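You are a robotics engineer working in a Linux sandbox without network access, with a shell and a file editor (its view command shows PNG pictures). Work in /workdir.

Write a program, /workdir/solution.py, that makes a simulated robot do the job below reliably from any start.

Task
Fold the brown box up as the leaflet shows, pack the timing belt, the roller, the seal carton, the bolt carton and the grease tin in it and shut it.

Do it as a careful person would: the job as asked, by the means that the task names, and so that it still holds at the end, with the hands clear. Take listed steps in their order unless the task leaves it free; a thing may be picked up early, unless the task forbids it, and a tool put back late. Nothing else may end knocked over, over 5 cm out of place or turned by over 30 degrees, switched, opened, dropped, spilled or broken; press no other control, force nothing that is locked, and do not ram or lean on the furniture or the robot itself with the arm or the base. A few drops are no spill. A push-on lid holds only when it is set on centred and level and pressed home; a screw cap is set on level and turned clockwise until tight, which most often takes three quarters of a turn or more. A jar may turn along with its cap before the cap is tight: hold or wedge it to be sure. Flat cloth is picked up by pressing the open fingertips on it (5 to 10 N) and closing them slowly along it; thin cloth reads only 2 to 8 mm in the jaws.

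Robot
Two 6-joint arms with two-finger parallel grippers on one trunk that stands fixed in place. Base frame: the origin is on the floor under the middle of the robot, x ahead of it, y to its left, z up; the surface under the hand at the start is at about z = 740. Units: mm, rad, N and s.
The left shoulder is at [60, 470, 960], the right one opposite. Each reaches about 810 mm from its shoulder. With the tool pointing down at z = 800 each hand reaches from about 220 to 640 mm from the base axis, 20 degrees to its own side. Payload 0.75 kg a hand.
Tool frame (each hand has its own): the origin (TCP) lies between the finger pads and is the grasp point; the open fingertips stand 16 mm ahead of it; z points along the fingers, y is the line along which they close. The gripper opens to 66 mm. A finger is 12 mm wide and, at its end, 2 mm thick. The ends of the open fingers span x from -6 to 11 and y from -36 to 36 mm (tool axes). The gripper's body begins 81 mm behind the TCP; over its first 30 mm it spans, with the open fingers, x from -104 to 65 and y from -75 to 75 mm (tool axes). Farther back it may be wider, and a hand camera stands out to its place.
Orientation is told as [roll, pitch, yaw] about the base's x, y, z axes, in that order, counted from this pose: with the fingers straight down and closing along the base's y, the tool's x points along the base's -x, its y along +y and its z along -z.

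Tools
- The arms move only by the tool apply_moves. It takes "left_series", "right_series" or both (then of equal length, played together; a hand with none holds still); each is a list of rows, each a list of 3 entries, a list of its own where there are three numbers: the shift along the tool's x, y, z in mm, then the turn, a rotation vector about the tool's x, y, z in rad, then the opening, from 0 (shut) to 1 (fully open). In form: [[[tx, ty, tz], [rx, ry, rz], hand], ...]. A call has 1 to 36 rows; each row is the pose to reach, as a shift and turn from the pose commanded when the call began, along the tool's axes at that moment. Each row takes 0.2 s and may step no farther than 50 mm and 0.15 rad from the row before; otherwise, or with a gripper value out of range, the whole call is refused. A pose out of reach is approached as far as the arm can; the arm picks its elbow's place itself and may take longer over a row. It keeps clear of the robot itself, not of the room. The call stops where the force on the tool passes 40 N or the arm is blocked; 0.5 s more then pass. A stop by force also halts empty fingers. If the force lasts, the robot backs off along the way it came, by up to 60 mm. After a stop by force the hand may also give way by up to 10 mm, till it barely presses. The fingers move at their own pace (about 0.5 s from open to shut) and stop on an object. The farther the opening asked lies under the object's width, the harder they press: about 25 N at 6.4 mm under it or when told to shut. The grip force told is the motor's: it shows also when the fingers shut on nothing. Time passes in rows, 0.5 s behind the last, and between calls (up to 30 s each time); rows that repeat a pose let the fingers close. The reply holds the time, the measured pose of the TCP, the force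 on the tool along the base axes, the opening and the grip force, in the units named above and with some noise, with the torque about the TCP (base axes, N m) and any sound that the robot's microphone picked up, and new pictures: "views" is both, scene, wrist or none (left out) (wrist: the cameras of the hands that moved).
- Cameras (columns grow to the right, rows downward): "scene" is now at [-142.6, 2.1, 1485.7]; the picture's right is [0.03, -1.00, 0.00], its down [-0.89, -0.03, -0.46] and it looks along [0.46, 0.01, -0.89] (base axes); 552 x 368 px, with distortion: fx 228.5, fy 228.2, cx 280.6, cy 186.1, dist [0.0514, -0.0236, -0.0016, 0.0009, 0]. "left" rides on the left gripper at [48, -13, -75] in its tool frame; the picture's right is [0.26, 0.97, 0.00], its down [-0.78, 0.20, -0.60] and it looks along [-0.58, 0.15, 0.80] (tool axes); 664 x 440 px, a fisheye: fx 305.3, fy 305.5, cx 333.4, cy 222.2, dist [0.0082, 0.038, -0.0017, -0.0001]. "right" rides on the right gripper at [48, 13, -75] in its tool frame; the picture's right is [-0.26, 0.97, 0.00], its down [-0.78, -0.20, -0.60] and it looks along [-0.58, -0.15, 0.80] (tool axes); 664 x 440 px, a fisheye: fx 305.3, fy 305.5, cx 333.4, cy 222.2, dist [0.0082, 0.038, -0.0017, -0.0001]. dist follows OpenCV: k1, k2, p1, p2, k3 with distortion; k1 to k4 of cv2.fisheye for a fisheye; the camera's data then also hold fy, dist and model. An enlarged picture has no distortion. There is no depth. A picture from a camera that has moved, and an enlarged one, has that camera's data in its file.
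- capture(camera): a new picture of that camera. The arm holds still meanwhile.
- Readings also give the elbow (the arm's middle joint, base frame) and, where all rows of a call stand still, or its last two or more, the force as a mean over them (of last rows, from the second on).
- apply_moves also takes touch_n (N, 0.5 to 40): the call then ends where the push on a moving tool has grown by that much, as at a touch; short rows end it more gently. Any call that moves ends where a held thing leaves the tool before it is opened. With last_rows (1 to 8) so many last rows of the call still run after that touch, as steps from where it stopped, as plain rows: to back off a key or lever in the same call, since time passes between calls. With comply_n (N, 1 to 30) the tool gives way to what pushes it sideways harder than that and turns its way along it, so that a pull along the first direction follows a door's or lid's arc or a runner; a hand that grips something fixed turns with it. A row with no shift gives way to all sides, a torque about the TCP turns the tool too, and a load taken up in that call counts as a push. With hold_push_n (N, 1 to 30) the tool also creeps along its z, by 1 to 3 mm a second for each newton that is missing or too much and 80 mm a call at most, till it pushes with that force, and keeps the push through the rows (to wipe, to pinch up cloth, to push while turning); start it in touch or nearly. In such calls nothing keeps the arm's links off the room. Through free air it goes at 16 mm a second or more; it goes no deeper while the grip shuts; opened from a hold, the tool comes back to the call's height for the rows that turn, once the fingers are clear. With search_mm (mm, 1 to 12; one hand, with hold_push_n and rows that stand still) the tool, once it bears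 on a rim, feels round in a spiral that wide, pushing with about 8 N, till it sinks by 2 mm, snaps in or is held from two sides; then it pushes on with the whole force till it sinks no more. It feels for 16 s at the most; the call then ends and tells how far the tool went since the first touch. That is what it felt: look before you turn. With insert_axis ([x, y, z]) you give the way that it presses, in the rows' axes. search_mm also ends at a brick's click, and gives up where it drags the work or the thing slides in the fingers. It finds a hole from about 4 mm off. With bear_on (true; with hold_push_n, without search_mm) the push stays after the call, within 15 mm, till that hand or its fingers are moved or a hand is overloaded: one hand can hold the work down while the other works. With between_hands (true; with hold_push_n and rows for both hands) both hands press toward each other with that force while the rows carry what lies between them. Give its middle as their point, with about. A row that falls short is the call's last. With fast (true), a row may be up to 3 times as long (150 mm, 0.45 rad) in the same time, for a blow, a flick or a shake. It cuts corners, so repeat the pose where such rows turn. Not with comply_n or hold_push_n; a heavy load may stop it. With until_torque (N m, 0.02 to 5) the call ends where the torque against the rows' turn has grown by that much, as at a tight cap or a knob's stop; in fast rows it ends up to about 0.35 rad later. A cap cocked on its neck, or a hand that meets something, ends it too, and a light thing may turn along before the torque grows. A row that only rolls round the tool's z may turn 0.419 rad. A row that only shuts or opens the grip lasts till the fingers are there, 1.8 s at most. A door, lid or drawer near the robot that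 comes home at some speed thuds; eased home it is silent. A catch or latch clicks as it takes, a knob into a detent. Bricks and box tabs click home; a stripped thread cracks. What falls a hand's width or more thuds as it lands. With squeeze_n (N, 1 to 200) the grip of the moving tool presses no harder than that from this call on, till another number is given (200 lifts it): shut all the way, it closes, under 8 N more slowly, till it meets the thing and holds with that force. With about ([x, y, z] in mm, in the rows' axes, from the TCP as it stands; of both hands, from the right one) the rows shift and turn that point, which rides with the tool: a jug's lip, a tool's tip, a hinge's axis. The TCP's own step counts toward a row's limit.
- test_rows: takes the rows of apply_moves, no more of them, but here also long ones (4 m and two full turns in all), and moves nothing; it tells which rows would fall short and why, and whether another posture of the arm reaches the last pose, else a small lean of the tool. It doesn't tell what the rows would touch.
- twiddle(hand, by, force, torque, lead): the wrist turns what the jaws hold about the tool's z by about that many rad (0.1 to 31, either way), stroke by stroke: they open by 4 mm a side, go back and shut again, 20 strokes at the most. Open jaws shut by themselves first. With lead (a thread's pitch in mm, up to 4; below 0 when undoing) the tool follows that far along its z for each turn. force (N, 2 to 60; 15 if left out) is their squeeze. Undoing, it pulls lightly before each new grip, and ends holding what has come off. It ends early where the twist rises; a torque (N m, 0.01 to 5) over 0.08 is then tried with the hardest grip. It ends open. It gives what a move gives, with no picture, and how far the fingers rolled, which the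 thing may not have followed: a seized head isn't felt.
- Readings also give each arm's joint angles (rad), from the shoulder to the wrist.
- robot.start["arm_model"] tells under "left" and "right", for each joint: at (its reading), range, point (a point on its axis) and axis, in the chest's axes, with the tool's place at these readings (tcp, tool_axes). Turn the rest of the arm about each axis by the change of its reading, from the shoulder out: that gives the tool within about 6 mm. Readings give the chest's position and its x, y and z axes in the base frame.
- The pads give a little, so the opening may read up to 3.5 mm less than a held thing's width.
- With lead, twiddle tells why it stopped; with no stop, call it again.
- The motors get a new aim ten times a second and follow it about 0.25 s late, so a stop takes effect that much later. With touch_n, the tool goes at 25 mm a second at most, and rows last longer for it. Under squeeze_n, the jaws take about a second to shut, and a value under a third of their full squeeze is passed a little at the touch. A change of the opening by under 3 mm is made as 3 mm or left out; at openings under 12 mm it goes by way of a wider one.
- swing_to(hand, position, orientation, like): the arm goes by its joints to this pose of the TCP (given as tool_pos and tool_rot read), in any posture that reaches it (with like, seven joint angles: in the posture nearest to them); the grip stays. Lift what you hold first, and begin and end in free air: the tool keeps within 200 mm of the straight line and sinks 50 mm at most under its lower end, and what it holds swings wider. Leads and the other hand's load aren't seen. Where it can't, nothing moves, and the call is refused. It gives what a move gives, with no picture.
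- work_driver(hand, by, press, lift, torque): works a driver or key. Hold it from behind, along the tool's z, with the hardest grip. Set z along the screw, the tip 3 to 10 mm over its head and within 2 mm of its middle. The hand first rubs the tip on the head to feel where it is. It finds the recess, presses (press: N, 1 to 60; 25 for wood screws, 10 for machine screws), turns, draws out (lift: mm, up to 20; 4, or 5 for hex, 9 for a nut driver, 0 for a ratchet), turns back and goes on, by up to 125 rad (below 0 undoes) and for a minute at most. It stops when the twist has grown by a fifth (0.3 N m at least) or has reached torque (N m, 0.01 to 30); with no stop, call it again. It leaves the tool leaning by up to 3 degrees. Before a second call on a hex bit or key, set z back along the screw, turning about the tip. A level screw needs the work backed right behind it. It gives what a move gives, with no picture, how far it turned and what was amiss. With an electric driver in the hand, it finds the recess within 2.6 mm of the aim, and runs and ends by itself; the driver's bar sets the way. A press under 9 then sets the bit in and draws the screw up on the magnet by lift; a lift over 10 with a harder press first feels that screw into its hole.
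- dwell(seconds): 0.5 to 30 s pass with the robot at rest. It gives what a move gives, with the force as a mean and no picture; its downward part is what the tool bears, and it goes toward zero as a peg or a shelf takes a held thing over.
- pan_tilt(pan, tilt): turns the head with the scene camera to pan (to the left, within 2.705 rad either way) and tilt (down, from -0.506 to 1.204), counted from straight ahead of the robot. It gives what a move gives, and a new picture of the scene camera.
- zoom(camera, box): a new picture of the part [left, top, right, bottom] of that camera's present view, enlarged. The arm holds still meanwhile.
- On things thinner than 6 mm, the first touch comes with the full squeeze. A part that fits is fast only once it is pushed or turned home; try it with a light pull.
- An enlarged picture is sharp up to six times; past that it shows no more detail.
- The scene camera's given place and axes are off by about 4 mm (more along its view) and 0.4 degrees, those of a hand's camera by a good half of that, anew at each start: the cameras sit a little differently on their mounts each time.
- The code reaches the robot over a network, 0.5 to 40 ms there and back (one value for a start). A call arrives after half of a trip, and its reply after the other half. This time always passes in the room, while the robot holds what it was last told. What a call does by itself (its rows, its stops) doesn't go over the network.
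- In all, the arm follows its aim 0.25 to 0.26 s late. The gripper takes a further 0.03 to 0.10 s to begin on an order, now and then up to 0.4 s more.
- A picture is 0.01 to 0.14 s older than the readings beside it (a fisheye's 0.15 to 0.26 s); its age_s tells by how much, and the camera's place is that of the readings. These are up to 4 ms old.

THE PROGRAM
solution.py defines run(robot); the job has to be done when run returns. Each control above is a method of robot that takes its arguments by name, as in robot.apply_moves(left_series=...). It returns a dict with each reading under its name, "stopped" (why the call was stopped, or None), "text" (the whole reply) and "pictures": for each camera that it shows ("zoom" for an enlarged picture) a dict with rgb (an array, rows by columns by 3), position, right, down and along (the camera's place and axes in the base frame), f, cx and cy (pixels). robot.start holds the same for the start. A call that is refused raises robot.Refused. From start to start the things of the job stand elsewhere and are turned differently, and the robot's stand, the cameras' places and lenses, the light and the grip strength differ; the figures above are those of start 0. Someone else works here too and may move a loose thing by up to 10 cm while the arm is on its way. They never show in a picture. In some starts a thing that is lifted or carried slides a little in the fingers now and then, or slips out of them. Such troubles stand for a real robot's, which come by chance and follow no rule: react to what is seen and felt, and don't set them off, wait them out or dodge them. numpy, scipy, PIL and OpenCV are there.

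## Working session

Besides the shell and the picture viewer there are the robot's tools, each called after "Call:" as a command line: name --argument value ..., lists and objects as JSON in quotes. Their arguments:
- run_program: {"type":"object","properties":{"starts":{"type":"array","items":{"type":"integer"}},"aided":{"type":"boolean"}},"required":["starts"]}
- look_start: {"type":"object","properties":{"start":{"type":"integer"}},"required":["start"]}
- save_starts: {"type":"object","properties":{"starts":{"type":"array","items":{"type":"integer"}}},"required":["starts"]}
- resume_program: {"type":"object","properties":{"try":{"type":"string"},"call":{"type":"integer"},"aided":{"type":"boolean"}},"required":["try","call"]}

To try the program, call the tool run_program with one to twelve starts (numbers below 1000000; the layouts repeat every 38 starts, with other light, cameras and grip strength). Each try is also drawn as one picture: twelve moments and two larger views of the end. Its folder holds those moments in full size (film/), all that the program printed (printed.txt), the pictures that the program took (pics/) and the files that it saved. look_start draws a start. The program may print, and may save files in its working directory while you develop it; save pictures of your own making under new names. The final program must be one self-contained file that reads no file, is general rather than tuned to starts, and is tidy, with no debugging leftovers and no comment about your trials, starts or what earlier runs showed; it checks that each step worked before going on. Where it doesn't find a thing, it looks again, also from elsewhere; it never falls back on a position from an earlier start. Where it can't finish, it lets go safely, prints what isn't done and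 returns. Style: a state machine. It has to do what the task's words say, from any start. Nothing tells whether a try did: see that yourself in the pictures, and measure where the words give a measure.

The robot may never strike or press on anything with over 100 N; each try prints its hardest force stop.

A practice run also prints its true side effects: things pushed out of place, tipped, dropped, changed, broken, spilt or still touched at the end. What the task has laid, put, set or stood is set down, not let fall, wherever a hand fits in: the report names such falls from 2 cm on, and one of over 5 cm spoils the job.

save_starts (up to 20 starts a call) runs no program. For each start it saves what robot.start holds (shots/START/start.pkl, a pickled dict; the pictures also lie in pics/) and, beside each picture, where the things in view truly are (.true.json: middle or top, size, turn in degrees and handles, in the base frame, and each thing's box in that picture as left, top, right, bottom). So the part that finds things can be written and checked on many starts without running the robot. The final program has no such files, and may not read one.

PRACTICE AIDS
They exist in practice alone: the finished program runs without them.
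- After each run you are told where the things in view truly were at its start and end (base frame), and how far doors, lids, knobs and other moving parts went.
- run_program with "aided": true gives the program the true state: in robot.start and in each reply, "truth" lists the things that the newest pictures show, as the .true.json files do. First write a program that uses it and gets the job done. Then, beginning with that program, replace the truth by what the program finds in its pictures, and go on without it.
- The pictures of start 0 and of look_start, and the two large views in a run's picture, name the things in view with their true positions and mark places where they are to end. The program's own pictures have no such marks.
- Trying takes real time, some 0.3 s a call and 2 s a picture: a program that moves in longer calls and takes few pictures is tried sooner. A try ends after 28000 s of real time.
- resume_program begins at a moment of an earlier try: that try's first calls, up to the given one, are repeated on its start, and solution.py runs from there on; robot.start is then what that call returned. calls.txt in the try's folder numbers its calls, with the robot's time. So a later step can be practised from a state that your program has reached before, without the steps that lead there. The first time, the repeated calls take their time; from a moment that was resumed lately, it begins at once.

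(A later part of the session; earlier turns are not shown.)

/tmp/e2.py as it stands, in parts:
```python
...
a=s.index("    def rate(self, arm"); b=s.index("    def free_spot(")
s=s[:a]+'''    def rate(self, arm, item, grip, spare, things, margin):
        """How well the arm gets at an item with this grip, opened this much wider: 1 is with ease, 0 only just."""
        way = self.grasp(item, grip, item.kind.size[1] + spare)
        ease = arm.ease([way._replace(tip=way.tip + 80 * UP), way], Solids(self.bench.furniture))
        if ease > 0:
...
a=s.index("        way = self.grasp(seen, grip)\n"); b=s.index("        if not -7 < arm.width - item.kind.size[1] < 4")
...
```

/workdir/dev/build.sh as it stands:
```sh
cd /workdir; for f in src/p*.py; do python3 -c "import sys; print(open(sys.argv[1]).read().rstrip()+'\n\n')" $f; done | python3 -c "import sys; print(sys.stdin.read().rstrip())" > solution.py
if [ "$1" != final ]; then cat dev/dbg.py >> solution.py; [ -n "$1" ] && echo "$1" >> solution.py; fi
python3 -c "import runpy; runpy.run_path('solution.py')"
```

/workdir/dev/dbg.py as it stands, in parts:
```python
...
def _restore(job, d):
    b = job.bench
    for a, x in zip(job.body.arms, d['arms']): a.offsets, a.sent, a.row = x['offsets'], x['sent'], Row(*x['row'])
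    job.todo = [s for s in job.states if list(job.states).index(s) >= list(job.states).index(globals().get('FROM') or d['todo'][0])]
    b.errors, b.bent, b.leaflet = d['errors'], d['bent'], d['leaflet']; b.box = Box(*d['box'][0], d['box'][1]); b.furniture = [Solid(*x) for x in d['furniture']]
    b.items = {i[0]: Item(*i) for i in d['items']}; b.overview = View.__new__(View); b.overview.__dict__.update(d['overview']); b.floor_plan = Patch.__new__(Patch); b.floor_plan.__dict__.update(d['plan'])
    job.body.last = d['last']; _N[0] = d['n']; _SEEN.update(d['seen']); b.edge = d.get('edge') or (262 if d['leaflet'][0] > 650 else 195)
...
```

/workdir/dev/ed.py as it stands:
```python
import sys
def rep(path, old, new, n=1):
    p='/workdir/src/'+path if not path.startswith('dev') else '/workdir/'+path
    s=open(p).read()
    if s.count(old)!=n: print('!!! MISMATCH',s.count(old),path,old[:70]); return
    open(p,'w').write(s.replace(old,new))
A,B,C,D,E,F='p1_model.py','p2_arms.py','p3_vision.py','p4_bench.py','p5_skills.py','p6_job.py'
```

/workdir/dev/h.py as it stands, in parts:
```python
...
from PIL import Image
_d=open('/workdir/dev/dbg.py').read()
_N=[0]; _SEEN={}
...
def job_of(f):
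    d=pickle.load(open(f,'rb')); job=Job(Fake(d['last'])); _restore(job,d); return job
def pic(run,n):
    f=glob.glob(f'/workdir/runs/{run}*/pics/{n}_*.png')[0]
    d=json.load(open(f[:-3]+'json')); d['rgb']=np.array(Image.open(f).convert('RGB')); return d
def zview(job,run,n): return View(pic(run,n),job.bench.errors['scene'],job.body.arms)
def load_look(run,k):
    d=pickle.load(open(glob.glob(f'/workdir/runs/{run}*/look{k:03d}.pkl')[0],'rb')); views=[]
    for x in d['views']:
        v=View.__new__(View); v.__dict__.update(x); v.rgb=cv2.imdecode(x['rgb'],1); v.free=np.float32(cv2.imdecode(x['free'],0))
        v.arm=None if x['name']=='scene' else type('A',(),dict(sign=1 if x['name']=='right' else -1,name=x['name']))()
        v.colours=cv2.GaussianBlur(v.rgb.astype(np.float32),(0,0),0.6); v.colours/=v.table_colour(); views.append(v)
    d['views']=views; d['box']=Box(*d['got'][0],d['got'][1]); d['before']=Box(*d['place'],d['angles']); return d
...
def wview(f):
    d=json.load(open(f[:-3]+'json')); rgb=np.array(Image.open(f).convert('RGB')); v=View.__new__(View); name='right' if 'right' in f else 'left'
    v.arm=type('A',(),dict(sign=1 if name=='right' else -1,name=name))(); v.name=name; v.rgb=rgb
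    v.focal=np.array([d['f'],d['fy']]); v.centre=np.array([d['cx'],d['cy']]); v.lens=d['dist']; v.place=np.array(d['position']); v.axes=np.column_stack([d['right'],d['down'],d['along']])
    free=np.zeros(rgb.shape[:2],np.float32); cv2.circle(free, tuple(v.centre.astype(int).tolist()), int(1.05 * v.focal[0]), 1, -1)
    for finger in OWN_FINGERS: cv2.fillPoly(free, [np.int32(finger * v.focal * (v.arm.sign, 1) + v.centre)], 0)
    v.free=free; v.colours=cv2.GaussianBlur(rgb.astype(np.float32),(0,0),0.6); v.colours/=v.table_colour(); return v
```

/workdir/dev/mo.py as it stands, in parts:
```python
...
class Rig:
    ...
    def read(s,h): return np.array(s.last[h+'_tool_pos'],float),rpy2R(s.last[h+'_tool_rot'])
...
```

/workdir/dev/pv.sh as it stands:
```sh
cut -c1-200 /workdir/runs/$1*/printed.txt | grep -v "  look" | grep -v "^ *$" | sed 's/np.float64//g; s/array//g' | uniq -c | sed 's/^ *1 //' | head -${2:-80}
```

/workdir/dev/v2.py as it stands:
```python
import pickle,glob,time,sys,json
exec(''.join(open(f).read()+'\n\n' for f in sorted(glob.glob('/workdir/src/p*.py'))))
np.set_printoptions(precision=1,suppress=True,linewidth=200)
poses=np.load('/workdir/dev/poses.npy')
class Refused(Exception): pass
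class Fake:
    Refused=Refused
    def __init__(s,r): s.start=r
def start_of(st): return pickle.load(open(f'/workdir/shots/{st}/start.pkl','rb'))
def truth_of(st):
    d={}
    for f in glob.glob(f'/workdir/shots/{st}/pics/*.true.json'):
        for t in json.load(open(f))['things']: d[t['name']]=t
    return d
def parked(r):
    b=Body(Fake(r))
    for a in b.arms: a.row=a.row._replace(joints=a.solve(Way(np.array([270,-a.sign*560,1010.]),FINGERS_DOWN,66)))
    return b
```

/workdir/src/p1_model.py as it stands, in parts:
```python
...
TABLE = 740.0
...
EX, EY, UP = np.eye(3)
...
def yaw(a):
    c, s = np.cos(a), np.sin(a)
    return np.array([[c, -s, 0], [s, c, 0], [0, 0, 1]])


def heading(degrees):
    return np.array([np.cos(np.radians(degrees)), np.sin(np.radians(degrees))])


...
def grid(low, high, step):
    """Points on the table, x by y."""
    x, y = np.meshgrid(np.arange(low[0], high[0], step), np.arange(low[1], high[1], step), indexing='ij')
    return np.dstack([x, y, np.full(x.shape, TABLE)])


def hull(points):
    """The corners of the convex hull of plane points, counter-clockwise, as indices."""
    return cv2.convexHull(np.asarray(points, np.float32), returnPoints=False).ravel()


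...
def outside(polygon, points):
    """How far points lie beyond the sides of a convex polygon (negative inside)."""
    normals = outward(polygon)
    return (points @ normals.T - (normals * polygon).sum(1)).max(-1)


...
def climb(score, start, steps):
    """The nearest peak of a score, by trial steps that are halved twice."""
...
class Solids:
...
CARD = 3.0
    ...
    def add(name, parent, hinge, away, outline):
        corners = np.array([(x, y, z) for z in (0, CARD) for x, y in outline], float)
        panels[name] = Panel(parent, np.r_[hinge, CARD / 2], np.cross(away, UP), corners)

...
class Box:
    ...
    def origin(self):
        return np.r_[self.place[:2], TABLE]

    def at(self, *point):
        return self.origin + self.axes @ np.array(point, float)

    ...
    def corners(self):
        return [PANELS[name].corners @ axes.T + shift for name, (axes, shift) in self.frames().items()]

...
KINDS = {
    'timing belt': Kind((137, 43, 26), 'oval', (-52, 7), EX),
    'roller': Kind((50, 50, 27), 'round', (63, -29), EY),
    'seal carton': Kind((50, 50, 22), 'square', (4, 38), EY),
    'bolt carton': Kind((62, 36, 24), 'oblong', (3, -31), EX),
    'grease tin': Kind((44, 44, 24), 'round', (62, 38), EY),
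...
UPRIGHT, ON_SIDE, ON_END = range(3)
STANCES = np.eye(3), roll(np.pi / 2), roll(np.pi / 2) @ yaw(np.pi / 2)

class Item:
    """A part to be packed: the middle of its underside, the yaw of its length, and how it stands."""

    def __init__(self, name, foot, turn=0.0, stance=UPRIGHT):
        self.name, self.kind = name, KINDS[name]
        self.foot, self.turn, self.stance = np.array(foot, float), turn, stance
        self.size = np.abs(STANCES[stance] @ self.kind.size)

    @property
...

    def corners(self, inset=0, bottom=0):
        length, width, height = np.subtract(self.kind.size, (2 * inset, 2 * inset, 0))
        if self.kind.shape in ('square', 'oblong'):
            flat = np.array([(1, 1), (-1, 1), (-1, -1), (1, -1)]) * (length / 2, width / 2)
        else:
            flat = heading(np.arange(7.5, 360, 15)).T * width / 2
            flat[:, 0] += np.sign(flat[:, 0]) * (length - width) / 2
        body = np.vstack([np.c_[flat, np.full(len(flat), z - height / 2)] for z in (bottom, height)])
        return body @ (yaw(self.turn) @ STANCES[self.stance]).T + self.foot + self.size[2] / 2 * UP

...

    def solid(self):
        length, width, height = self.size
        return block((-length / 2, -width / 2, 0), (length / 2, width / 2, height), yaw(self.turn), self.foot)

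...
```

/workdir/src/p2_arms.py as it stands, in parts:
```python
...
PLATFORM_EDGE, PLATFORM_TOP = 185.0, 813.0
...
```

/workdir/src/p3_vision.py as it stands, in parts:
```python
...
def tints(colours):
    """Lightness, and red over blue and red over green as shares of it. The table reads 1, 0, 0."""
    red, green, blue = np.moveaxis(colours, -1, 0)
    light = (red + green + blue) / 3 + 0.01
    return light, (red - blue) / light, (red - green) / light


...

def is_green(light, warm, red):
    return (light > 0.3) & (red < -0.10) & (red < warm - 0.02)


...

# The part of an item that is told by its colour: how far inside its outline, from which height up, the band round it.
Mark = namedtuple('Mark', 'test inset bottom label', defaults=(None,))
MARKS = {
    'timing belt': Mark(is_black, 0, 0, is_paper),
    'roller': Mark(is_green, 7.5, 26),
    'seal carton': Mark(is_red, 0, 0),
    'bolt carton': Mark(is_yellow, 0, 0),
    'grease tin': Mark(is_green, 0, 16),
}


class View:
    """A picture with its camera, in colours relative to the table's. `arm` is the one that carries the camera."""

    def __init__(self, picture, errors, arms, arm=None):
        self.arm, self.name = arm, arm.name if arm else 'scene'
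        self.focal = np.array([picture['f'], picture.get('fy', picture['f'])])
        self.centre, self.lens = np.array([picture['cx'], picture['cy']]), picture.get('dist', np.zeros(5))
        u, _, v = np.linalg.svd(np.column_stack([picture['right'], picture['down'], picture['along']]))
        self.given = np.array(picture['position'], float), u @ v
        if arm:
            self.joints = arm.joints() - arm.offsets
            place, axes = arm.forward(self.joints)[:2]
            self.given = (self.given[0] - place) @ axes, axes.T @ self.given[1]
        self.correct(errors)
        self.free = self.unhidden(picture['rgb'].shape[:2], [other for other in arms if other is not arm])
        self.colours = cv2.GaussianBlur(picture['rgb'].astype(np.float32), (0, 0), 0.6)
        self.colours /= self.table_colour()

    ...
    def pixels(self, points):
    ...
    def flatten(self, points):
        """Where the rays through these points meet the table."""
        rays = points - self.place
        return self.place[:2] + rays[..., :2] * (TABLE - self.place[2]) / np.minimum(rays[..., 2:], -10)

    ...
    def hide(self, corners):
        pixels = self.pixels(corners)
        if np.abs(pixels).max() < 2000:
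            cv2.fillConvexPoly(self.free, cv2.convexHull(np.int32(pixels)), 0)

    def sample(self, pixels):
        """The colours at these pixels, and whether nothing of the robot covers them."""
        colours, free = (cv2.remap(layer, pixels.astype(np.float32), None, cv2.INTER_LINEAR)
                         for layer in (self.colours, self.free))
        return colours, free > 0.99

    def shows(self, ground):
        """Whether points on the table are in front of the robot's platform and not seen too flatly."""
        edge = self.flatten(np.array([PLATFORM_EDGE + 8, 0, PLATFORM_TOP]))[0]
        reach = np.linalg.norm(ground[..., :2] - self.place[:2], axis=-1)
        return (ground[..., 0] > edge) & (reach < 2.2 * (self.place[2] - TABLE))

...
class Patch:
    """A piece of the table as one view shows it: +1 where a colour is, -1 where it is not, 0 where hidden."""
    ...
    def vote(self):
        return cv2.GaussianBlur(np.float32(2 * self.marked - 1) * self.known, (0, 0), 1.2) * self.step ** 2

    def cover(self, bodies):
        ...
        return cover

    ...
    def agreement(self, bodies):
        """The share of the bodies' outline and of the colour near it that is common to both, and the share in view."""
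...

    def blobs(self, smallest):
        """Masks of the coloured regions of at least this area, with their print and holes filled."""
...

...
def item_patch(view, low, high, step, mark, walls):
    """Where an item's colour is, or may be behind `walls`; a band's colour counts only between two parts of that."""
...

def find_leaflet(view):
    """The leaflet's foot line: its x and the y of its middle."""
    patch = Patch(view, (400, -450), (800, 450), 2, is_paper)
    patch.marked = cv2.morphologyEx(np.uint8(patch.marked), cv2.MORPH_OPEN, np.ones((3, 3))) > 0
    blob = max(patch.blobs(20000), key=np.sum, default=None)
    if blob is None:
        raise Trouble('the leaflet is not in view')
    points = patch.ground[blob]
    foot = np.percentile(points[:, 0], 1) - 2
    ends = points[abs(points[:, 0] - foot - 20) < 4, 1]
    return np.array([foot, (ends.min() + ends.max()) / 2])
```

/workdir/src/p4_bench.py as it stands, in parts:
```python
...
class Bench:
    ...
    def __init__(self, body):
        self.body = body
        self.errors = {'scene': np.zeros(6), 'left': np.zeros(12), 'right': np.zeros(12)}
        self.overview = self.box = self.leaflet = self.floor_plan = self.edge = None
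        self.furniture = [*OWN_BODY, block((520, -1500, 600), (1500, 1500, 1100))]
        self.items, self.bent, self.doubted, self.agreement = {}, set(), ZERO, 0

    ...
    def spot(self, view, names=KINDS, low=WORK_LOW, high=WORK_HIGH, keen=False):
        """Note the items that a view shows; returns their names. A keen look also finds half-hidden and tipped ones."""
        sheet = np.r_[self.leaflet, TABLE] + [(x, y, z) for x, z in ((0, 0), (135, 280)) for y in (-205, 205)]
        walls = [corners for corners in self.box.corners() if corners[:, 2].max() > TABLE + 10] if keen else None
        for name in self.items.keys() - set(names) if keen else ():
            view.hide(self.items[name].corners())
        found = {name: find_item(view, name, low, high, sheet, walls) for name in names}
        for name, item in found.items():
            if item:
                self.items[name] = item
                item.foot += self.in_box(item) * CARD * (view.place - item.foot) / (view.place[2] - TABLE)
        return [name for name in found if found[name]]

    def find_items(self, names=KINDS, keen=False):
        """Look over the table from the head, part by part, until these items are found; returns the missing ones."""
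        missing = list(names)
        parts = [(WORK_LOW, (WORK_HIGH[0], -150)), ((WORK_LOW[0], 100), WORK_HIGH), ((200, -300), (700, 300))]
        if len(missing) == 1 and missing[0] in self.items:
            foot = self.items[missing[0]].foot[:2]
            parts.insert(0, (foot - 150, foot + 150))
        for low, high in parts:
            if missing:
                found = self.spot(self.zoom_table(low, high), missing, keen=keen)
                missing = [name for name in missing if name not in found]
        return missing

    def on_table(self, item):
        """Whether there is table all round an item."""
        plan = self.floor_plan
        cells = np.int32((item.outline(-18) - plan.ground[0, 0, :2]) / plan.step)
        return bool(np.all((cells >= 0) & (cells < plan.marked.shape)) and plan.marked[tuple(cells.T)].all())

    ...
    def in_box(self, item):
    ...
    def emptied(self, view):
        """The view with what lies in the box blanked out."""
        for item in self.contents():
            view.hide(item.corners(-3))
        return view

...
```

```bash
cd /workdir; ls runs/132_start56/pics | grep png | sort -n | head -16 | tr '\n' ' '; cat > /tmp/t.py <<'EOF'
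exec(open('/workdir/dev/h.py').read())
job=job_of(sorted(glob.glob('runs/132_start56/st_*'))[1]); b=job.bench
fs=sorted(glob.glob('runs/132_start56/pics/*.png'),key=lambda f:int(f.split('/')[-1].split('_')[0]))
_fi=fit_item; ims=[]
def fit_item(patch,name,stance,middle):
    o=_fi(patch,name,stance,middle); print(name,stance,middle,o[0].foot,round(np.degrees(o[0].turn)),o[1:])
    if not stance:
        im=np.dstack([patch.marked*255,patch.cover([o[0].corners()])*128,~patch.known*255]).astype(np.uint8)[::-1,::-1]; ims.append(cv2.resize(im,(400,400)))
    return o
v=zview(job,'132',fs[6].split('/')[-1].split('_')[0]); print(b.spot(v,['timing belt'],keen=True))
v=wview(fs[12]); print(fs[12], b.spot(v,['timing belt'],keen=True))
Image.fromarray(np.hstack(ims+[cv2.resize(v.rgb,(600,400))])).save('/tmp/a.png')
EOF
python3 /tmp/t.py
```

```text
896_zoom.png 897_zoom.png 898_zoom.png 899_zoom.png 900_zoom.png 901_zoom.png 902_zoom.png 905_left.png 909_left.png 912_left.png 915_left.png 918_left.png 921_left.png 925_zoom.png 926_zoom.png 927_zoom.png []
timing belt 0 [537.9 -62.2] [514.8 -53.3 740. ] 271 (np.float64(0.7493275954814417), np.float64(0.7526987242394504))
timing belt 1 [537.9 -62.2] [509.3 -48.1 740. ] 271 (np.float64(0.7644230769230769), np.float64(0.77970378496983))
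runs/132_start56/pics/921_left.png ['timing belt']
```

View /tmp/a.png

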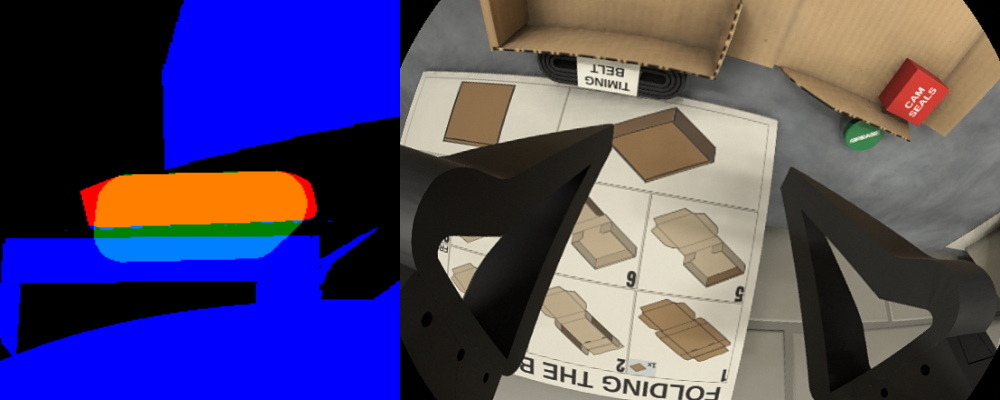

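```bash
cd /workdir; sh dev/build.sh "MAX_FAIL=5;STOP_AT='raise the lid';RUN='128';RESYNC=1;FROM='pack the roller'"
```

```text
(no output)
```

Call:
resume_program --try "128_start56" --call 825 --aided true

```text
start 56: the program ran to its end; ended at 1687 s after 99 calls; force stops 0; side effects: timing belt was let fall 5 cm into its place; picture: runs/133_start56/film.png
truly, at the start (base frame, mm): brown box middle [348.0, -157.0, 741.0], turned 7.0 degrees; timing belt middle [463.0, -467.0, 753.0], turned 128.0 degrees; brown box inside top [348.0, -156.0, 743.0], turned 7.0 degrees; roller middle [298.0, -490.0, 753.0], turned 42.0 degrees; seal carton middle [575.0, 200.0, 751.0], turned -99.0 degrees; bolt carton middle [366.0, 359.0, 752.0], turned 98.0 degrees; grease tin middle [480.0, 279.0, 752.0], turned 152.0 degrees; brown box lid middle [319.0, 67.0, 741.0], turned to 0.0 degrees (shut 90.0, open 0.0); brown box front wall middle [363.0, -272.0, 741.0], turned to -0.0 degrees (shut 90.0, open 0.0); brown box left lid wing middle [204.0, 55.0, 741.0], turned to 0.0 degrees (shut 90.0, open 0.0); brown box lid flap middle [306.0, 172.0, 741.0], turned to 0.0 degrees (shut 90.0, open 0.0); brown box wall top middle [366.0, -299.0, 741.0], turned to -0.0 degrees (shut 90.0, open 0.0); brown box inner wall middle [370.0, -326.0, 741.0], turned to 0.0 degrees (shut 90.0, open 0.0); brown box back wall middle [333.0, -43.0, 741.0], turned to -0.0 degrees (shut 90.0, open 0.0); brown box left front ear middle [238.0, -290.0, 741.0], turned to -0.0 degrees (shut 90.0, open 0.0); brown box left side middle [223.0, -173.0, 741.0], turned to 0.0 degrees (shut 90.0, open 0.0)
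truly, at the end (base frame, mm): brown box middle [378.0, -26.0, 741.0], turned 0.0 degrees; timing belt middle [504.0, -26.0, 753.0], turned -92.0 degrees; brown box inside top [378.0, -24.0, 743.0], turned 0.0 degrees; roller middle [435.0, -58.0, 756.0], turned -46.0 degrees; seal carton middle [381.0, 13.0, 754.0], turned 180.0 degrees; bolt carton middle [378.0, -54.0, 755.0], turned -91.0 degrees; grease tin middle [442.0, 12.0, 755.0], turned -77.0 degrees; scrap tray middle [375.0, 660.0, 753.0], turned -90.0 degrees; brown box lid flap middle [380.0, 298.0, 758.0], turned to 54.3 degrees (shut 90.0, open 0.0); vice jaw middle [133.0, -830.0, 950.0], slid to -0.0 (shut 0.0, open 80.0); brown box left lid wing middle [283.0, 204.0, 760.0], turned to 91.6 degrees (shut 90.0, open 0.0); brown box lid middle [379.0, 200.0, 742.0], turned to -0.0 degrees (shut 90.0, open 0.0); brown box right lid wing middle [478.0, 202.0, 760.0], turned to 85.7 degrees (shut 90.0, open 0.0)
truly, parts that move: brown box lid turns from 90 (shut) to 0 (open) degrees: 0 at the start, 0 to 0 on the way, -0 at the end; brown box front wall turns from 90 (shut) to 0 (open) degrees: -0 at the start, -0 to 89.4 on the way, 89.4 at the end; brown box left lid wing turns from 90 (shut) to 0 (open) degrees: 0 at the start, 0 to 91.6 on the way, 91.6 at the end; brown box lid flap turns from 90 (shut) to 0 (open) degrees: 0 at the start, 0 to 54.3 on the way, 54.3 at the end; brown box wall top turns from 90 (shut) to 0 (open) degrees: -0 at the start, -0 to 88.3 on the way, 88.3 at the end; brown box inner wall turns from 90 (shut) to 0 (open) degrees: 0 at the start, 0 to 90.8 on the way, 90.8 at the end; brown box back wall turns from 90 (shut) to 0 (open) degrees: -0 at the start, -0.1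 to -0 on the way, 0 at the end; brown box left front ear turns from 90 (shut) to 0 (open) degrees: -0 at the start, -0 to 89.6 on the way, 89.6 at the end
```

```bash
cd /workdir; sh dev/pv.sh 133;  sh dev/build.sh "MAX_FAIL=7;STOP_AT='raise the lid';RUN='126'"
```

```text
restored /workdir/runs/128_start56/st_1541.2_270.pkl 1544.3
== pack the roller @call 828 t=1547
  spot s roller MISSING ([316.0, 92.0, 756.0], 0)
  spot s roller [313.9  97.6 740. ] [ -2.1   5.6 -43. ]
  plan[831] ('roller', (0.61), 'right', (180, -20), ([440.1, -47.6, 743. ]))
  spot rK roller [313.3 100.7 740. ] [ -2.7   8.7 -43. ]
  spot s roller [433.8 -49.8 743. ] [ -1.2   8.2 -44. ]
== pack the seal carton @call 851 t=1580
  spot s seal carton MISSING ([444.0, 252.0, 754.0], 0)
  spot s seal carton [441.3 261.  740. ] [-2.7  9.   0.7]
  plan[854] ('seal carton', (0.59), 'left', (180, 0), ([380.4,  18.8, 743. ]))
  spot lK seal carton [437.2 260.7 740. ] [-6.8  8.7  0.8]
  spot s seal carton [379.3  20.  743. ] [-1.7  7.   0.4]
== pack the bolt carton @call 874 t=1610
  spot s bolt carton [322.  429.3 740. ] [-9.   5.3  1. ]
  plan[876] ('bolt carton', 0.85, 'left', (90, 30), ([376. , -50.3, 743. ]))
  spot lK bolt carton [319.9 429.4 740. ] [-11.1   5.4   0.8]
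  spot s bolt carton [377.4 -47.  743. ] [-0.6  7.   2.1]
== pack the grease tin @call 897 t=1647
      3   spot s grease tin MISSING ([506.0, 227.0, 752.0], 0)
  spot sK grease tin MISSING ([506.0, 227.0, 752.0], 0)
  spot sK grease tin [500.6 235.5 740. ] [ -5.4   8.5 -45. ]
  plan[903] ('grease tin', (0.79), 'left', (120, 20), ([438.4,  19.3, 743. ]))
  spot lK grease tin [498.5 236.4 740. ] [ -7.5   9.4 -45. ]
  spot s grease tin [438.9  19.2 743. ] [ -3.1   7.2 -13. ]
== raise the lid @call 924 t=1687
Not done: raise the lid, shut the box.
final flap=54 fwg=86 nw=92
```

Call:
resume_program --try "126_start47" --call 843 --aided true

```text
start 47: the program ran to its end; ended at 2075 s after 212 calls; force stops 0; side effects: kit bolts was dropped, not set down; kit grease was dropped, not set down; roller was let fall 4 cm into its place; seal carton was let fall 4 cm into its place; bolt carton was let fall 6 cm into its place; grease tin was let fall 6 cm into its place; picture: runs/134_start47/film.png
truly, at the start (base frame, mm): brown box middle [424.0, -45.0, 741.0], turned 24.0 degrees; timing belt middle [679.0, -362.0, 753.0], turned 136.0 degrees; brown box inside top [423.0, -43.0, 743.0], turned 24.0 degrees; roller middle [486.0, -381.0, 753.0], turned 6.0 degrees; seal carton middle [325.0, 376.0, 751.0], turned -63.0 degrees; bolt carton middle [467.0, 343.0, 752.0], turned -101.0 degrees; grease tin middle [560.0, 256.0, 752.0], turned -109.0 degrees; brown box left side middle [309.0, -96.0, 741.0], turned to 0.0 degrees (shut 90.0, open 0.0); brown box left front ear middle [357.0, -203.0, 741.0], turned to -0.0 degrees (shut 90.0, open 0.0); brown box left back ear middle [263.0, 9.0, 741.0], turned to 0.0 degrees (shut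 90.0, open 0.0); brown box front wall middle [471.0, -151.0, 741.0], turned to -0.0 degrees (shut 90.0, open 0.0); brown box wall top middle [482.0, -176.0, 741.0], turned to -0.0 degrees (shut 90.0, open 0.0); brown box lid middle [332.0, 162.0, 741.0], turned to -0.0 degrees (shut 90.0, open 0.0); brown box back wall middle [377.0, 61.0, 741.0], turned to -0.0 degrees (shut 90.0, open 0.0); brown box inner wall middle [493.0, -200.0, 741.0], turned to -0.0 degrees (shut 90.0, open 0.0); brown box lid flap middle [289.0, 259.0, 741.0], turned to 0.0 degrees (shut 90.0, open 0.0)
truly, at the end (base frame, mm): brown box middle [382.0, -20.0, 741.0], turned 0.0 degrees; timing belt middle [330.0, -188.0, 761.0], turned -168.0 degrees; brown box inside top [382.0, -18.0, 743.0], turned 0.0 degrees; roller middle [454.0, -51.0, 768.0], turned 91.0 degrees; seal carton middle [348.0, 351.0, 765.0], turned 90.0 degrees; bolt carton middle [405.0, 206.0, 755.0], turned 0.0 degrees; grease tin middle [426.0, 251.0, 755.0], turned -105.0 degrees; vice jaw middle [283.0, -780.0, 950.0], slid to -0.0 (shut 0.0, open 80.0); vice screw bar middle [208.0, -780.0, 926.0], turned to -0.0 degrees (shut 0.0, open 200.0); brown box lid flap middle [380.0, 306.0, 756.0], turned to 48.7 degrees (shut 90.0, open 0.0); brown box left lid wing middle [284.0, 209.0, 760.0], turned to 91.4 degrees (shut 90.0, open 0.0); brown box lid middle [381.0, 206.0, 742.0], turned to -0.1 degrees (shut 90.0, open 0.0); scrap tray middle [525.0, 710.0, 753.0], turned -90.0 degrees; brown box right lid wing middle [477.0, 210.0, 760.0], turned to 91.1 degrees (shut 90.0, open 0.0)
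truly, parts that move: brown box left side turns from 90 (shut) to 0 (open) degrees: 0 at the start, 0 to 89.8 on the way, 89.8 at the end; brown box left front ear turns from 90 (shut) to 0 (open) degrees: -0 at the start, -0 to 89.6 on the way, 89.6 at the end; brown box left back ear turns from 90 (shut) to 0 (open) degrees: 0 at the start, 0 to 88.6 on the way, 88.6 at the end; brown box front wall turns from 90 (shut) to 0 (open) degrees: -0 at the start, -0 to 89.4 on the way, 89.4 at the end; brown box wall top turns from 90 (shut) to 0 (open) degrees: -0 at the start, -0 to 93.1 on the way, 93 at the end; brown box lid turns from 90 (shut) to 0 (open) degrees: -0 at the start, -0.1 to 0.4 on the way, -0.1 at the end; brown box back wall turns from 90 (shut) to 0 (open) degrees: -0 at the start, -0.5 to 0.1 on the way, 0 at the end; brown box inner wall turns from 90 (shut) to 0 (open) degrees: -0 at the start, -0 to 86.1 on the way, 86.1 at the end
```

```bash
cd /workdir; sh dev/pv.sh 134
```

```text
restored /workdir/runs/126_start47/st_1567.2_286.pkl 1567.2
== pack the timing belt @call 844 t=1568
      3   spot s timing belt MISSING ([326.0, -160.0, 761.0], 90)
      3   spot sK timing belt MISSING ([326.0, -160.0, 761.0], 90)
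      2   spot lK timing belt MISSING ([326.0, -160.0, 761.0], 90)
  spot lK timing belt STANCE0/90 [ 316.3 -177.2  740. ] [ -9.7 -17.2   0.2]
  plan[862] ('timing belt', 1.0, 'right', (90, 0), ([323.7, -13.5, 743. ]))
  spot rK timing belt MISSING ([326.0, -160.0, 761.0], 90)
Failed to pack the timing belt: the timing belt is not where it was.
== pack the timing belt @call 867 t=1623
      4   spot s timing belt MISSING ([326.0, -160.0, 761.0], 90)
      4   spot sK timing belt MISSING ([326.0, -160.0, 761.0], 90)
      2   spot lK timing belt MISSING ([326.0, -160.0, 761.0], 90)
  spot lK timing belt STANCE0/90 [ 316.7 -175.5  740. ] [ -9.3 -15.5  -0.3]
  plan[887] ('timing belt', 1.0, 'right', (90, 0), ([324. , -13.6, 743. ]))
  spot rK timing belt MISSING ([326.0, -160.0, 761.0], 90)
Failed to pack the timing belt: the timing belt is not in the fingers.
== pack the timing belt @call 897 t=1686
      4   spot s timing belt MISSING ([327.0, -174.0, 761.0], 90)
      4   spot sK timing belt MISSING ([327.0, -174.0, 761.0], 90)
      2   spot lK timing belt MISSING ([327.0, -174.0, 761.0], 90)
  spot lK timing belt STANCE0/90 [ 317.  -191.8  740. ] [-10.  -17.8   0.5]
  plan[917] ('timing belt', 1.0, 'right', (90, 0), ([323.9, -13.6, 743. ]))
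  spot rK timing belt MISSING ([327.0, -174.0, 761.0], 90)
Failed to pack the timing belt: the timing belt is not where it was.
== pack the timing belt @call 922 t=1741
      4   spot s timing belt MISSING ([327.0, -174.0, 761.0], 90)
      4   spot sK timing belt MISSING ([327.0, -174.0, 761.0], 90)
      2   spot lK timing belt MISSING ([327.0, -174.0, 761.0], 90)
  spot lK timing belt STANCE0/90 [ 317.6 -191.8  740. ] [ -9.4 -17.8   1.2]
  plan[942] ('timing belt', 1.0, 'right', (90, 0), ([323.9, -13.6, 743. ]))
  spot rK timing belt MISSING ([327.0, -174.0, 761.0], 90)
Failed to pack the timing belt: the right hand came down on something.
== pack the timing belt @call 950 t=1800
      4   spot s timing belt MISSING ([327.0, -174.0, 761.0], 90)
      4   spot sK timing belt MISSING ([327.0, -174.0, 761.0], 90)
      2   spot lK timing belt MISSING ([327.0, -174.0, 761.0], 90)
  spot lK timing belt STANCE0/90 [ 316.9 -192.4  740. ] [-10.1 -18.4   1.2]
  plan[970] ('timing belt', 1.0, 'right', (90, 0), ([323.9, -13.6, 743. ]))
  spot rK timing belt MISSING ([327.0, -174.0, 761.0], 90)
Failed to pack the timing belt: the right hand came down on something.
== pack the timing belt @call 978 t=1859
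      4   spot s timing belt MISSING ([327.0, -175.0, 761.0], 90)
      4   spot sK timing belt MISSING ([327.0, -175.0, 761.0], 90)
      6   spot lK timing belt MISSING ([327.0, -175.0, 761.0], 90)
      6   spot rK timing belt MISSING ([327.0, -175.0, 761.0], 90)
Failed to pack the timing belt: the timing belt cannot be found.
== pack the timing belt @call 1028 t=2014
      3   spot s timing belt MISSING ([327.0, -175.0, 761.0], 90)
      3   spot sK timing belt MISSING ([327.0, -175.0, 761.0], 90)
      2   spot lK timing belt MISSING ([327.0, -175.0, 761.0], 90)
  spot lK timing belt STANCE0/90 [ 317.3 -190.9  740. ] [ -9.7 -15.9   3. ]
  plan[1046] ('timing belt', 1.0, 'right', (90, 0), ([323.8, -13.6, 743. ]))
  spot rK timing belt MISSING ([327.0, -175.0, 761.0], 90)
Failed to pack the timing belt: the timing belt is not in the fingers.
Not done: pack the timing belt, pack the roller, pack the seal carton, pack the bolt carton, pack the grease tin, raise the lid, shut the box.
final flap=49 fwg=91 nw=91
```

```bash
cd /workdir; cat > /tmp/t.py <<'EOF'
exec(open('/workdir/dev/h.py').read())
job=job_of(sorted(glob.glob('runs/134_start47/st_*'))[0]); b=job.bench
fs=sorted(glob.glob('runs/134_start47/pics/*.png'),key=lambda f:int(f.split('/')[-1].split('_')[0]))
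print([f.split('/')[-1] for f in fs[:14]])
_fi=fit_item; ims=[]
def fit_item(patch,name,stance,middle):
    o=_fi(patch,name,stance,middle); print(name,stance,middle,o[0].foot,round(np.degrees(o[0].turn)),o[1:])
    return o
for n in KINDS:
    v=zview(job,'134',fs[0].split('/')[-1].split('_')[0]); print(n,b.spot(v,[n],keen=True))
v=zview(job,'134',fs[0].split('/')[-1].split('_')[0]); w=wview([f for f in fs if 'right' in f][0])
def L(v):
    l=tints(v.colours)[0]; return cv2.resize(np.uint8(np.dstack([(l<.5)*255,(l<.65)*200,(l<.8)*150])),(600,400))
Image.fromarray(np.vstack([np.hstack([cv2.resize(x.rgb,(600,400)),L(x)]) for x in (v,w)])).save('/tmp/a.png')
EOF
python3 /tmp/t.py
```

```text
['911_zoom.png', '912_zoom.png', '913_zoom.png', '914_zoom.png', '915_zoom.png', '916_zoom.png', '917_zoom.png', '920_left.png', '924_left.png', '927_left.png', '931_right.png', '935_zoom.png', '936_zoom.png', '937_zoom.png']
timing belt 0 [ 333.1 -164. ] [ 323.2 -161.7  740. ] 182 (np.float64(0.7319587628865979), np.float64(1.0))
timing belt 1 [ 333.1 -164. ] [ 318.1 -159.3  740. ] 184 (np.float64(0.9351687388987566), np.float64(1.0))
timing belt 0 [237.9  70.3] [210.7  69.5 740. ] -90 (np.float64(0.78014440433213), np.float64(0.2933174854727945))
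timing belt 1 [237.9  70.3] [210.2  77.6 740. ] -90 (np.float64(0.8087451119800925), np.float64(0.34551939366919304))
timing belt ['timing belt']
roller 0 [456.2 -53.1] [440.2 -51.2 740. ] 0 (np.float64(0.6418473138548539), np.float64(0.9600363306085377))
roller 1 [456.2 -53.1] [449.6 -49.6 740. ] 279 (np.float64(0.8002336448598131), np.float64(1.0))
roller 0 [437.  258.3] [416.1 246.9 740. ] 0 (np.float64(0.615257958287596), np.float64(1.0))
roller 1 [437.  258.3] [430.4 256.9 740. ] -66 (np.float64(0.5181119648737651), np.float64(1.0))
roller ['roller']
seal carton 0 [359.6 364.1] [349.6 355.6 740. ] -138 (np.float64(0.7332616294702877), np.float64(0.9329334787350054))
seal carton 1 [359.6 364.1] [342.  351.2 740. ] 4 (np.float64(0.9381411252719926), np.float64(0.9870888410697818))
seal carton ['seal carton']
bolt carton 0 [411.7 213.7] [401.7 208.2 740. ] 2 (np.float64(0.934860612751863), np.float64(1.0))
bolt carton 1 [411.7 213.7] [398.5 205.9 740. ] -10 (np.float64(0.7754404417565081), np.float64(1.0))
bolt carton 2 [411.7 213.7] [387.2 203.1 740. ] -16 (np.float64(0.8207138994050839), np.float64(0.9978227060653189))
bolt carton ['bolt carton']
grease tin 0 [437.  258.4] [421.8 251.3 740. ] 0 (np.float64(0.9348500517063082), np.float64(0.9817258883248731))
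grease tin 1 [437.  258.4] [426.5 253.4 740. ] -66 (np.float64(0.9452354874041621), np.float64(0.9814293753517164))
grease tin ['grease tin']Traceback (most recent call last):
  File "/tmp/t.py", line 14, in <module>
    Image.fromarray(np.vstack([np.hstack([cv2.resize(x.rgb,(600,400)),L(x)]) for x in (v,w)])).save('/tmp/a.png')
                                                     ^^^^^
AttributeError: 'View' object has no attribute 'rgb'
```

View /tmp/a.png

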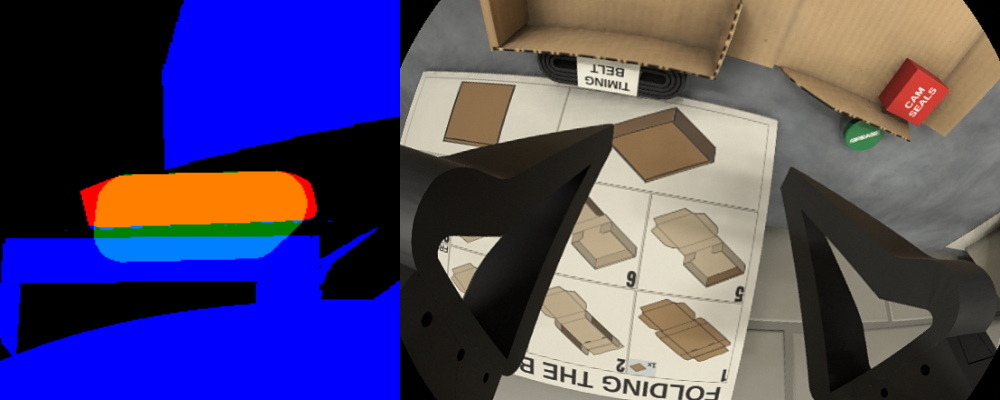

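```bash
cd /workdir; cat > /tmp/t.py <<'EOF'
exec(open('/workdir/dev/h.py').read())
job=job_of(sorted(glob.glob('runs/134_start47/st_*'))[0]); b=job.bench
_fi=fit_item; ims=[]
def fit_item(patch,name,stance,middle):
    o=_fi(patch,name,stance,middle); print(name,stance,middle,o[0].foot,round(np.degrees(o[0].turn)),o[1:])
    return o
def zv(n):
    v=zview(job,'134',n); v.rgb=pic('134',n)['rgb']; return v
vs=[zv('915'),zv('917'),wview('runs/134_start47/pics/931_right.png')]
for v in vs: print(b.spot(v,['timing belt'],keen=True))
def L(v):
    p=item_patch(v,(200,-300),(450,-50),1,MARKS['timing belt'],())
    return cv2.resize(np.dstack([p.marked*255,p.marked*0,~p.known*255]).astype(np.uint8)[::-1,::-1],(300,300))
def M(v):
    p=Patch(v,(200,-300),(450,-50),1,is_black); c=v.sample(v.pixels(p.ground))[0]
    return cv2.resize(np.uint8(np.clip(c*128,0,255))[::-1,::-1],(300,300))
Image.fromarray(np.vstack([np.hstack([f(x) for x in vs]) for f in (M,L)])).save('/tmp/a.png')
EOF
python3 /tmp/t.py
```

```text
timing belt 0 [ 474.6 -651.4] [ 485.7 -637.4  740. ] 215 (np.float64(0.693322203672788), np.float64(0.5190494893951296))
timing belt 1 [ 474.6 -651.4] [ 471.  -633.2  740. ] 224 (np.float64(0.675622641509434), np.float64(0.569839651496895))
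timing belt 0 [ 236.1 -272.4] [ 209.9 -278.1  740. ] 271 (np.float64(0.7846211272863008), np.float64(0.2743155149934811))
timing belt 1 [ 236.1 -272.4] [ 210.  -268.9  740. ] 271 (np.float64(0.8165441176470588), np.float64(0.3349636875648436))
[]
timing belt 0 [237.8 -28.5] [219.1 -32.  740. ] 354 (np.float64(0.2661122661122661), np.float64(0.31697119851347166))
timing belt 1 [237.8 -28.5] [215.1 -31.7 740. ] 177 (np.float64(0.24708767627222564), np.float64(0.3067367415193502))
[]
[]
```

View /tmp/a.png

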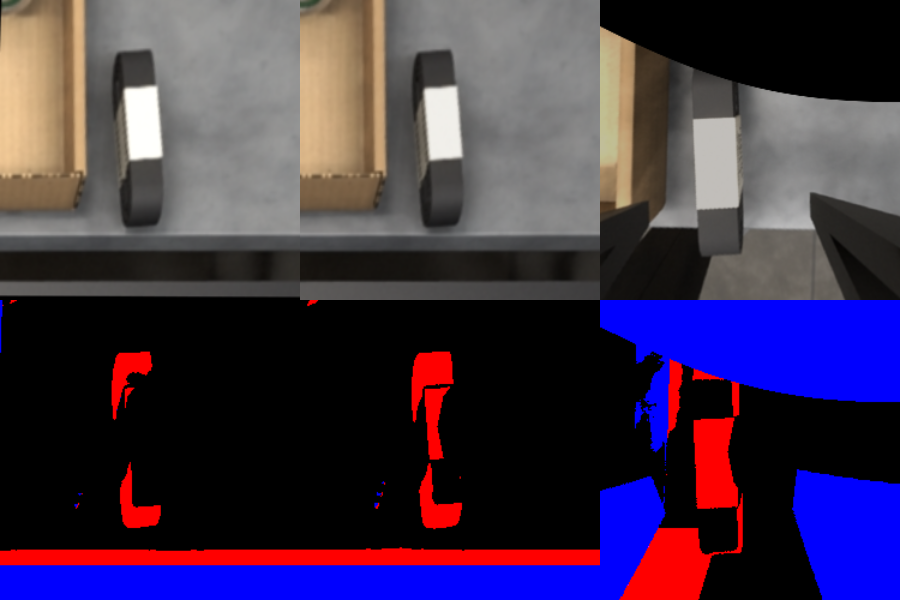

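```bash
cd /workdir; python3 - <<'EOF'
exec(open('/workdir/dev/ed.py').read())
rep(C, '''def is_green(light''', '''def is_dark(light, warm, red):
    return (light < 0.72) & (abs(warm) * light < 0.08)


def is_green(light''')
rep(C, '''    'grease tin': Mark(is_green, 0, 16),
}
''', '''    'grease tin': Mark(is_green, 0, 16),
}
TIPPED_MARKS = {**MARKS, 'timing belt': Mark(is_dark, 0, 0, is_paper)}     # the belt's back is glossy
''')
rep(C, "self.arm, self.name = arm, arm.name if arm else 'scene'", "self.arm, self.name, self.nearest = arm, arm.name if arm else 'scene', 0")
rep(C, "return (ground[..., 0] > edge) & (reach", "return (ground[..., 0] > max(edge, self.nearest)) & (reach")
s=open('/workdir/src/'+C).read()
a=s.index("def fit_item("); b=s.index("def find_leaflet(")
s=s[:a]+'''def fit_item(patch, name, stance, mark, middle):
    """The item, standing this way, that best fits the colour round `middle`; the shares in common and in view."""
    view, turning = patch.view, stance != UPRIGHT or KINDS[name].shape != 'round'
    facing = np.arctan2(*(view.place[:2] - middle)[::-1]) * turning

    def placed(x):
        return Item(name, (x[0], x[1], TABLE), x[2], stance)

    def coloured(x):
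        return placed(x).corners(mark.inset, mark.bottom)

    def score(x):
        return patch.score([coloured(x)])

    starts = [np.r_[2 * middle - view.flatten(coloured((*middle, turn))).mean(0), turn]
              for turn in facing + np.radians(np.arange(0, 180 if turning else 1, 6))]
    x = climb(score, max(starts, key=score), (2, 2, 0.04 * turning))
    return placed(x), *patch.agreement([coloured(x)])


def sightings(view, name, stance, low, high, screen, walls):
    """Places in a part of the table where an item may be standing this way, each with how well it fits.

    Pictures on the `screen` don't count. If `walls` are given, they may hide much of the item.
    """
    kind, mark, shadow = KINDS[name], (MARKS if stance == UPRIGHT else TIPPED_MARKS)[name], view.flatten(screen)
    wide, least = item_patch(view, np.subtract(low, 60), np.add(high, 60), 2, mark, ()), 0.4 if walls else 0.6
    area, reach = (kind.size[0] - 2 * mark.inset) * (kind.size[1] - 2 * mark.inset), 0.9 * kind.size[0] + 15
    for blob in wide.blobs(0.65 * least * area):
        middle = wide.ground[blob].mean(0)[:2]
        if blob.sum() * 4 > 4 * area or outside(shadow[hull(shadow)], middle) < 0:
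            continue
        patch = item_patch(view, middle - reach, middle + reach, 1, mark, walls)
        shape = max(patch.blobs(0), key=np.sum, default=None)
        if shape is None or (shape & patch.marked).sum() < 0.55 * (shape & patch.known).sum():
            continue
        patch.marked, patch.known = shape, patch.known | shape
        patch.votes = patch.vote()
        item, common, in_view = fit_item(patch, name, stance, mark, middle)
        top = grid(item.foot - 15, item.foot + 15, 2) + item.size[2] * UP
        labelled = not mark.label or mark.label(*tints(view.sample(view.pixels(top))[0])).mean() > 0.3
        if common > 0.72 and in_view > least and labelled and np.all((item.foot[:2] > low) & (item.foot[:2] < high)):
            yield common, item


'''+s[b:]
open('/workdir/src/'+C,'w').write(s)
s=open('/workdir/src/'+D).read()
a=s.index("        walls = [corners for"); b=s.index("    def find_items(")
s=s[:a]+'''        walls = [corners for corners in self.box.corners() if keen and corners[:, 2].max() > TABLE + 10]
        view.nearest, found = self.edge - 10, []
        for name in self.items.keys() - set(names) if keen else ():
            view.hide(self.items[name].corners())
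        for name in names:
            stances = (UPRIGHT, ON_SIDE, ON_END)[:1 + keen * (1 + (KINDS[name].shape == 'oblong'))]
            seen = [entry for stance in stances for entry in sightings(view, name, stance, low, high, sheet, walls)]
            if seen:
                item = self.items[name] = max(seen, key=lambda entry: entry[0] - 0.1 * entry[1].tipped)[1]
                item.foot += self.in_box(item) * CARD * (view.place - item.foot) / (view.place[2] - TABLE)
                found.append(name)
        return found

'''+s[b:]
open('/workdir/src/'+D,'w').write(s)
rep(D, "self.overview = self.box = self.leaflet = self.floor_plan = self.edge = None", "self.overview = self.box = self.leaflet = self.floor_plan = None\n        self.edge = PLATFORM_EDGE")
rep('dev/h.py', "v=View.__new__(View);", "v=View.__new__(View); v.nearest=0;", 2)
rep('dev/dbg.py', "b.overview = View.__new__(View);", "b.overview = View.__new__(View); b.overview.nearest = 0;")
EOF
cat > /tmp/t.py <<'EOF'
exec(open('/workdir/dev/h.py').read())
job=job_of(sorted(glob.glob('runs/134_start47/st_*'))[0]); b=job.bench
_fi=fit_item; ims=[]
def fit_item(patch,name,stance,mark,middle):
    o=_fi(patch,name,stance,mark,middle); print(name,stance,middle,o[0].foot,round(np.degrees(o[0].turn)),np.round(o[1:],2).tolist())
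    return o
def zv(n):
    v=zview(job,'134',n); v.rgb=pic('134',n)['rgb']; return v
vs=[zv('915'),zv('917'),wview('runs/134_start47/pics/931_right.png')]
for v in vs: print(b.spot(v,['timing belt'],keen=True))
def L(v):
    p=item_patch(v,(200,-300),(450,-50),1,TIPPED_MARKS['timing belt'],())
    return cv2.resize(np.dstack([p.marked*255,p.marked*0,~p.known*255]).astype(np.uint8)[::-1,::-1],(300,300))
Image.fromarray(np.hstack([L(x) for x in vs])).save('/tmp/a.png')
EOF
python3 /tmp/t.py
```

```text
timing belt 0 [ 474.6 -651.4] [ 485.7 -637.9  740. ] 215 [0.74, 0.62]
timing belt 1 [ 505.7 -638.8] [ 497.6 -626.5  740. ] 209 [0.8, 0.78]
[]
timing belt 1 [ 757.4 -242.2] [ 731.8 -235.6  740. ] 342 [0.77, 0.85]
[]
timing belt 0 [ 313.8 -151. ] [ 297.4 -156.1  740. ] -3 [0.64, 0.79]
timing belt 1 [ 314.8 -135.5] [ 325.8 -143.2  740. ] 11 [0.71, 0.93]
[]
```

```bash
cd /workdir; grep -n "corners(-\?[0-9m]\|outline(-\?[0-9]\|mark\.inset\|mark\.bottom" src/*.py; python3 - <<'EOF'
exec(open('/workdir/dev/ed.py').read())
s=open('/workdir/src/'+A).read()
a=s.index("    def corners(self, inset=0, bottom=0):"); b=s.index("    def solid(self):")
s=s[:a]+'''    def at(self, points):
        """Where points of the item are, given as they lie when it stands upright at the origin."""
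        middle = self.foot + self.size[2] / 2 * UP
        return middle + (points - self.kind.size[2] / 2 * UP) @ (yaw(self.turn) @ STANCES[self.stance]).T

    def corners(self, margin=0):
        length, width, height = self.kind.size
        return self.at(prism(self.kind.shape, length + 2 * margin, width + 2 * margin, 0, height))

    def outline(self, margin=0):
        flat = np.unique(self.corners(margin)[:, :2].round(2), axis=0)
        return flat[hull(flat)]

'''+s[b:]
s=s.replace('''class Item:''','''def prism(shape, length, width, bottom, top):
    if shape in ('square', 'oblong'):
        flat = np.array([(1, 1), (-1, 1), (-1, -1), (1, -1)]) * (length / 2, width / 2)
    else:
        flat = heading(np.arange(7.5, 360, 15)).T * width / 2
        flat[:, 0] += np.sign(flat[:, 0]) * (length - width) / 2
    return np.array([(x, y, z) for z in (bottom, top) for x, y in flat])


class Item:''')
open('/workdir/src/'+A,'w').write(s)
rep(C, '''def is_dark(light, warm, red):
    return (light < 0.72) & (abs(warm) * light < 0.08)


''', '')
s=open('/workdir/src/'+C).read()
a=s.index("# The part of an item that is told"); b=s.index("class View:")
s=s[:a]+'''# The part of an item that is told by its colour, and the colour of a band round it.
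Mark = namedtuple('Mark', 'test corners label', defaults=(None,))
MARKS = {
    'timing belt': Mark(is_black, prism('oval', 137, 43, 0, 26), is_paper),
    'roller': Mark(is_green, prism('round', 35, 35, 26, 27)),
    'seal carton': Mark(is_red, prism('square', 50, 50, 0, 22)),
    'bolt carton': Mark(is_yellow, prism('oblong', 62, 36, 0, 24)),
    'grease tin': Mark(is_green, prism('round', 44, 44, 16, 24)),
}
TIPPED_MARKS = {**MARKS, 'timing belt': Mark(is_paper, prism('oblong', 56, 1, 0, 26) + 21 * EY)}


'''+s[b:]
open('/workdir/src/'+C,'w').write(s)
rep(C, "return placed(x).corners(mark.inset, mark.bottom)", "return placed(x).at(mark.corners)")
rep(C, "    kind, mark, shadow = KINDS[name], (MARKS if", "    mark, shadow = (MARKS if")
rep(C, "    area, reach = (kind.size[0] - 2 * mark.inset) * (kind.size[1] - 2 * mark.inset), 0.9 * kind.size[0] + 15\n",
       "    area, reach = np.sort(np.ptp(mark.corners, axis=0))[1:].prod(), 0.9 * KINDS[name].size[0] + 15\n")
rep(D, "item.outline(-18)", "item.outline(18)")
rep(D, "item.corners(-3)", "item.corners(3)")
EOF
python3 /tmp/t.py
```

```text
src/p3_vision.py:331:        return placed(x).corners(mark.inset, mark.bottom)
src/p3_vision.py:349:    area, reach = (kind.size[0] - 2 * mark.inset) * (kind.size[1] - 2 * mark.inset), 0.9 * kind.size[0] + 15
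src/p4_bench.py:110:        cells = np.int32((item.outline(-18) - plan.ground[0, 0, :2]) / plan.step)
src/p4_bench.py:129:            view.hide(item.corners(-3))
timing belt 0 [ 474.6 -651.4] [ 485.7 -637.9  740. ] 215 [0.74, 0.62]
timing belt 1 [ 346.8 -170.3] [ 319.9 -160.3  740. ] 185 [0.97, 1.0]
['timing belt']
timing belt 1 [ 346.8 -169.9] [ 319.5 -160.4  740. ] 184 [0.97, 1.0]
['timing belt']
timing belt 0 [ 313.8 -151. ] [ 297.4 -156.1  740. ] -3 [0.64, 0.79]
timing belt 1 [ 313.6 -147.1] [ 328.7 -158.1  740. ] 116 [0.0, 0.98]
[]
```

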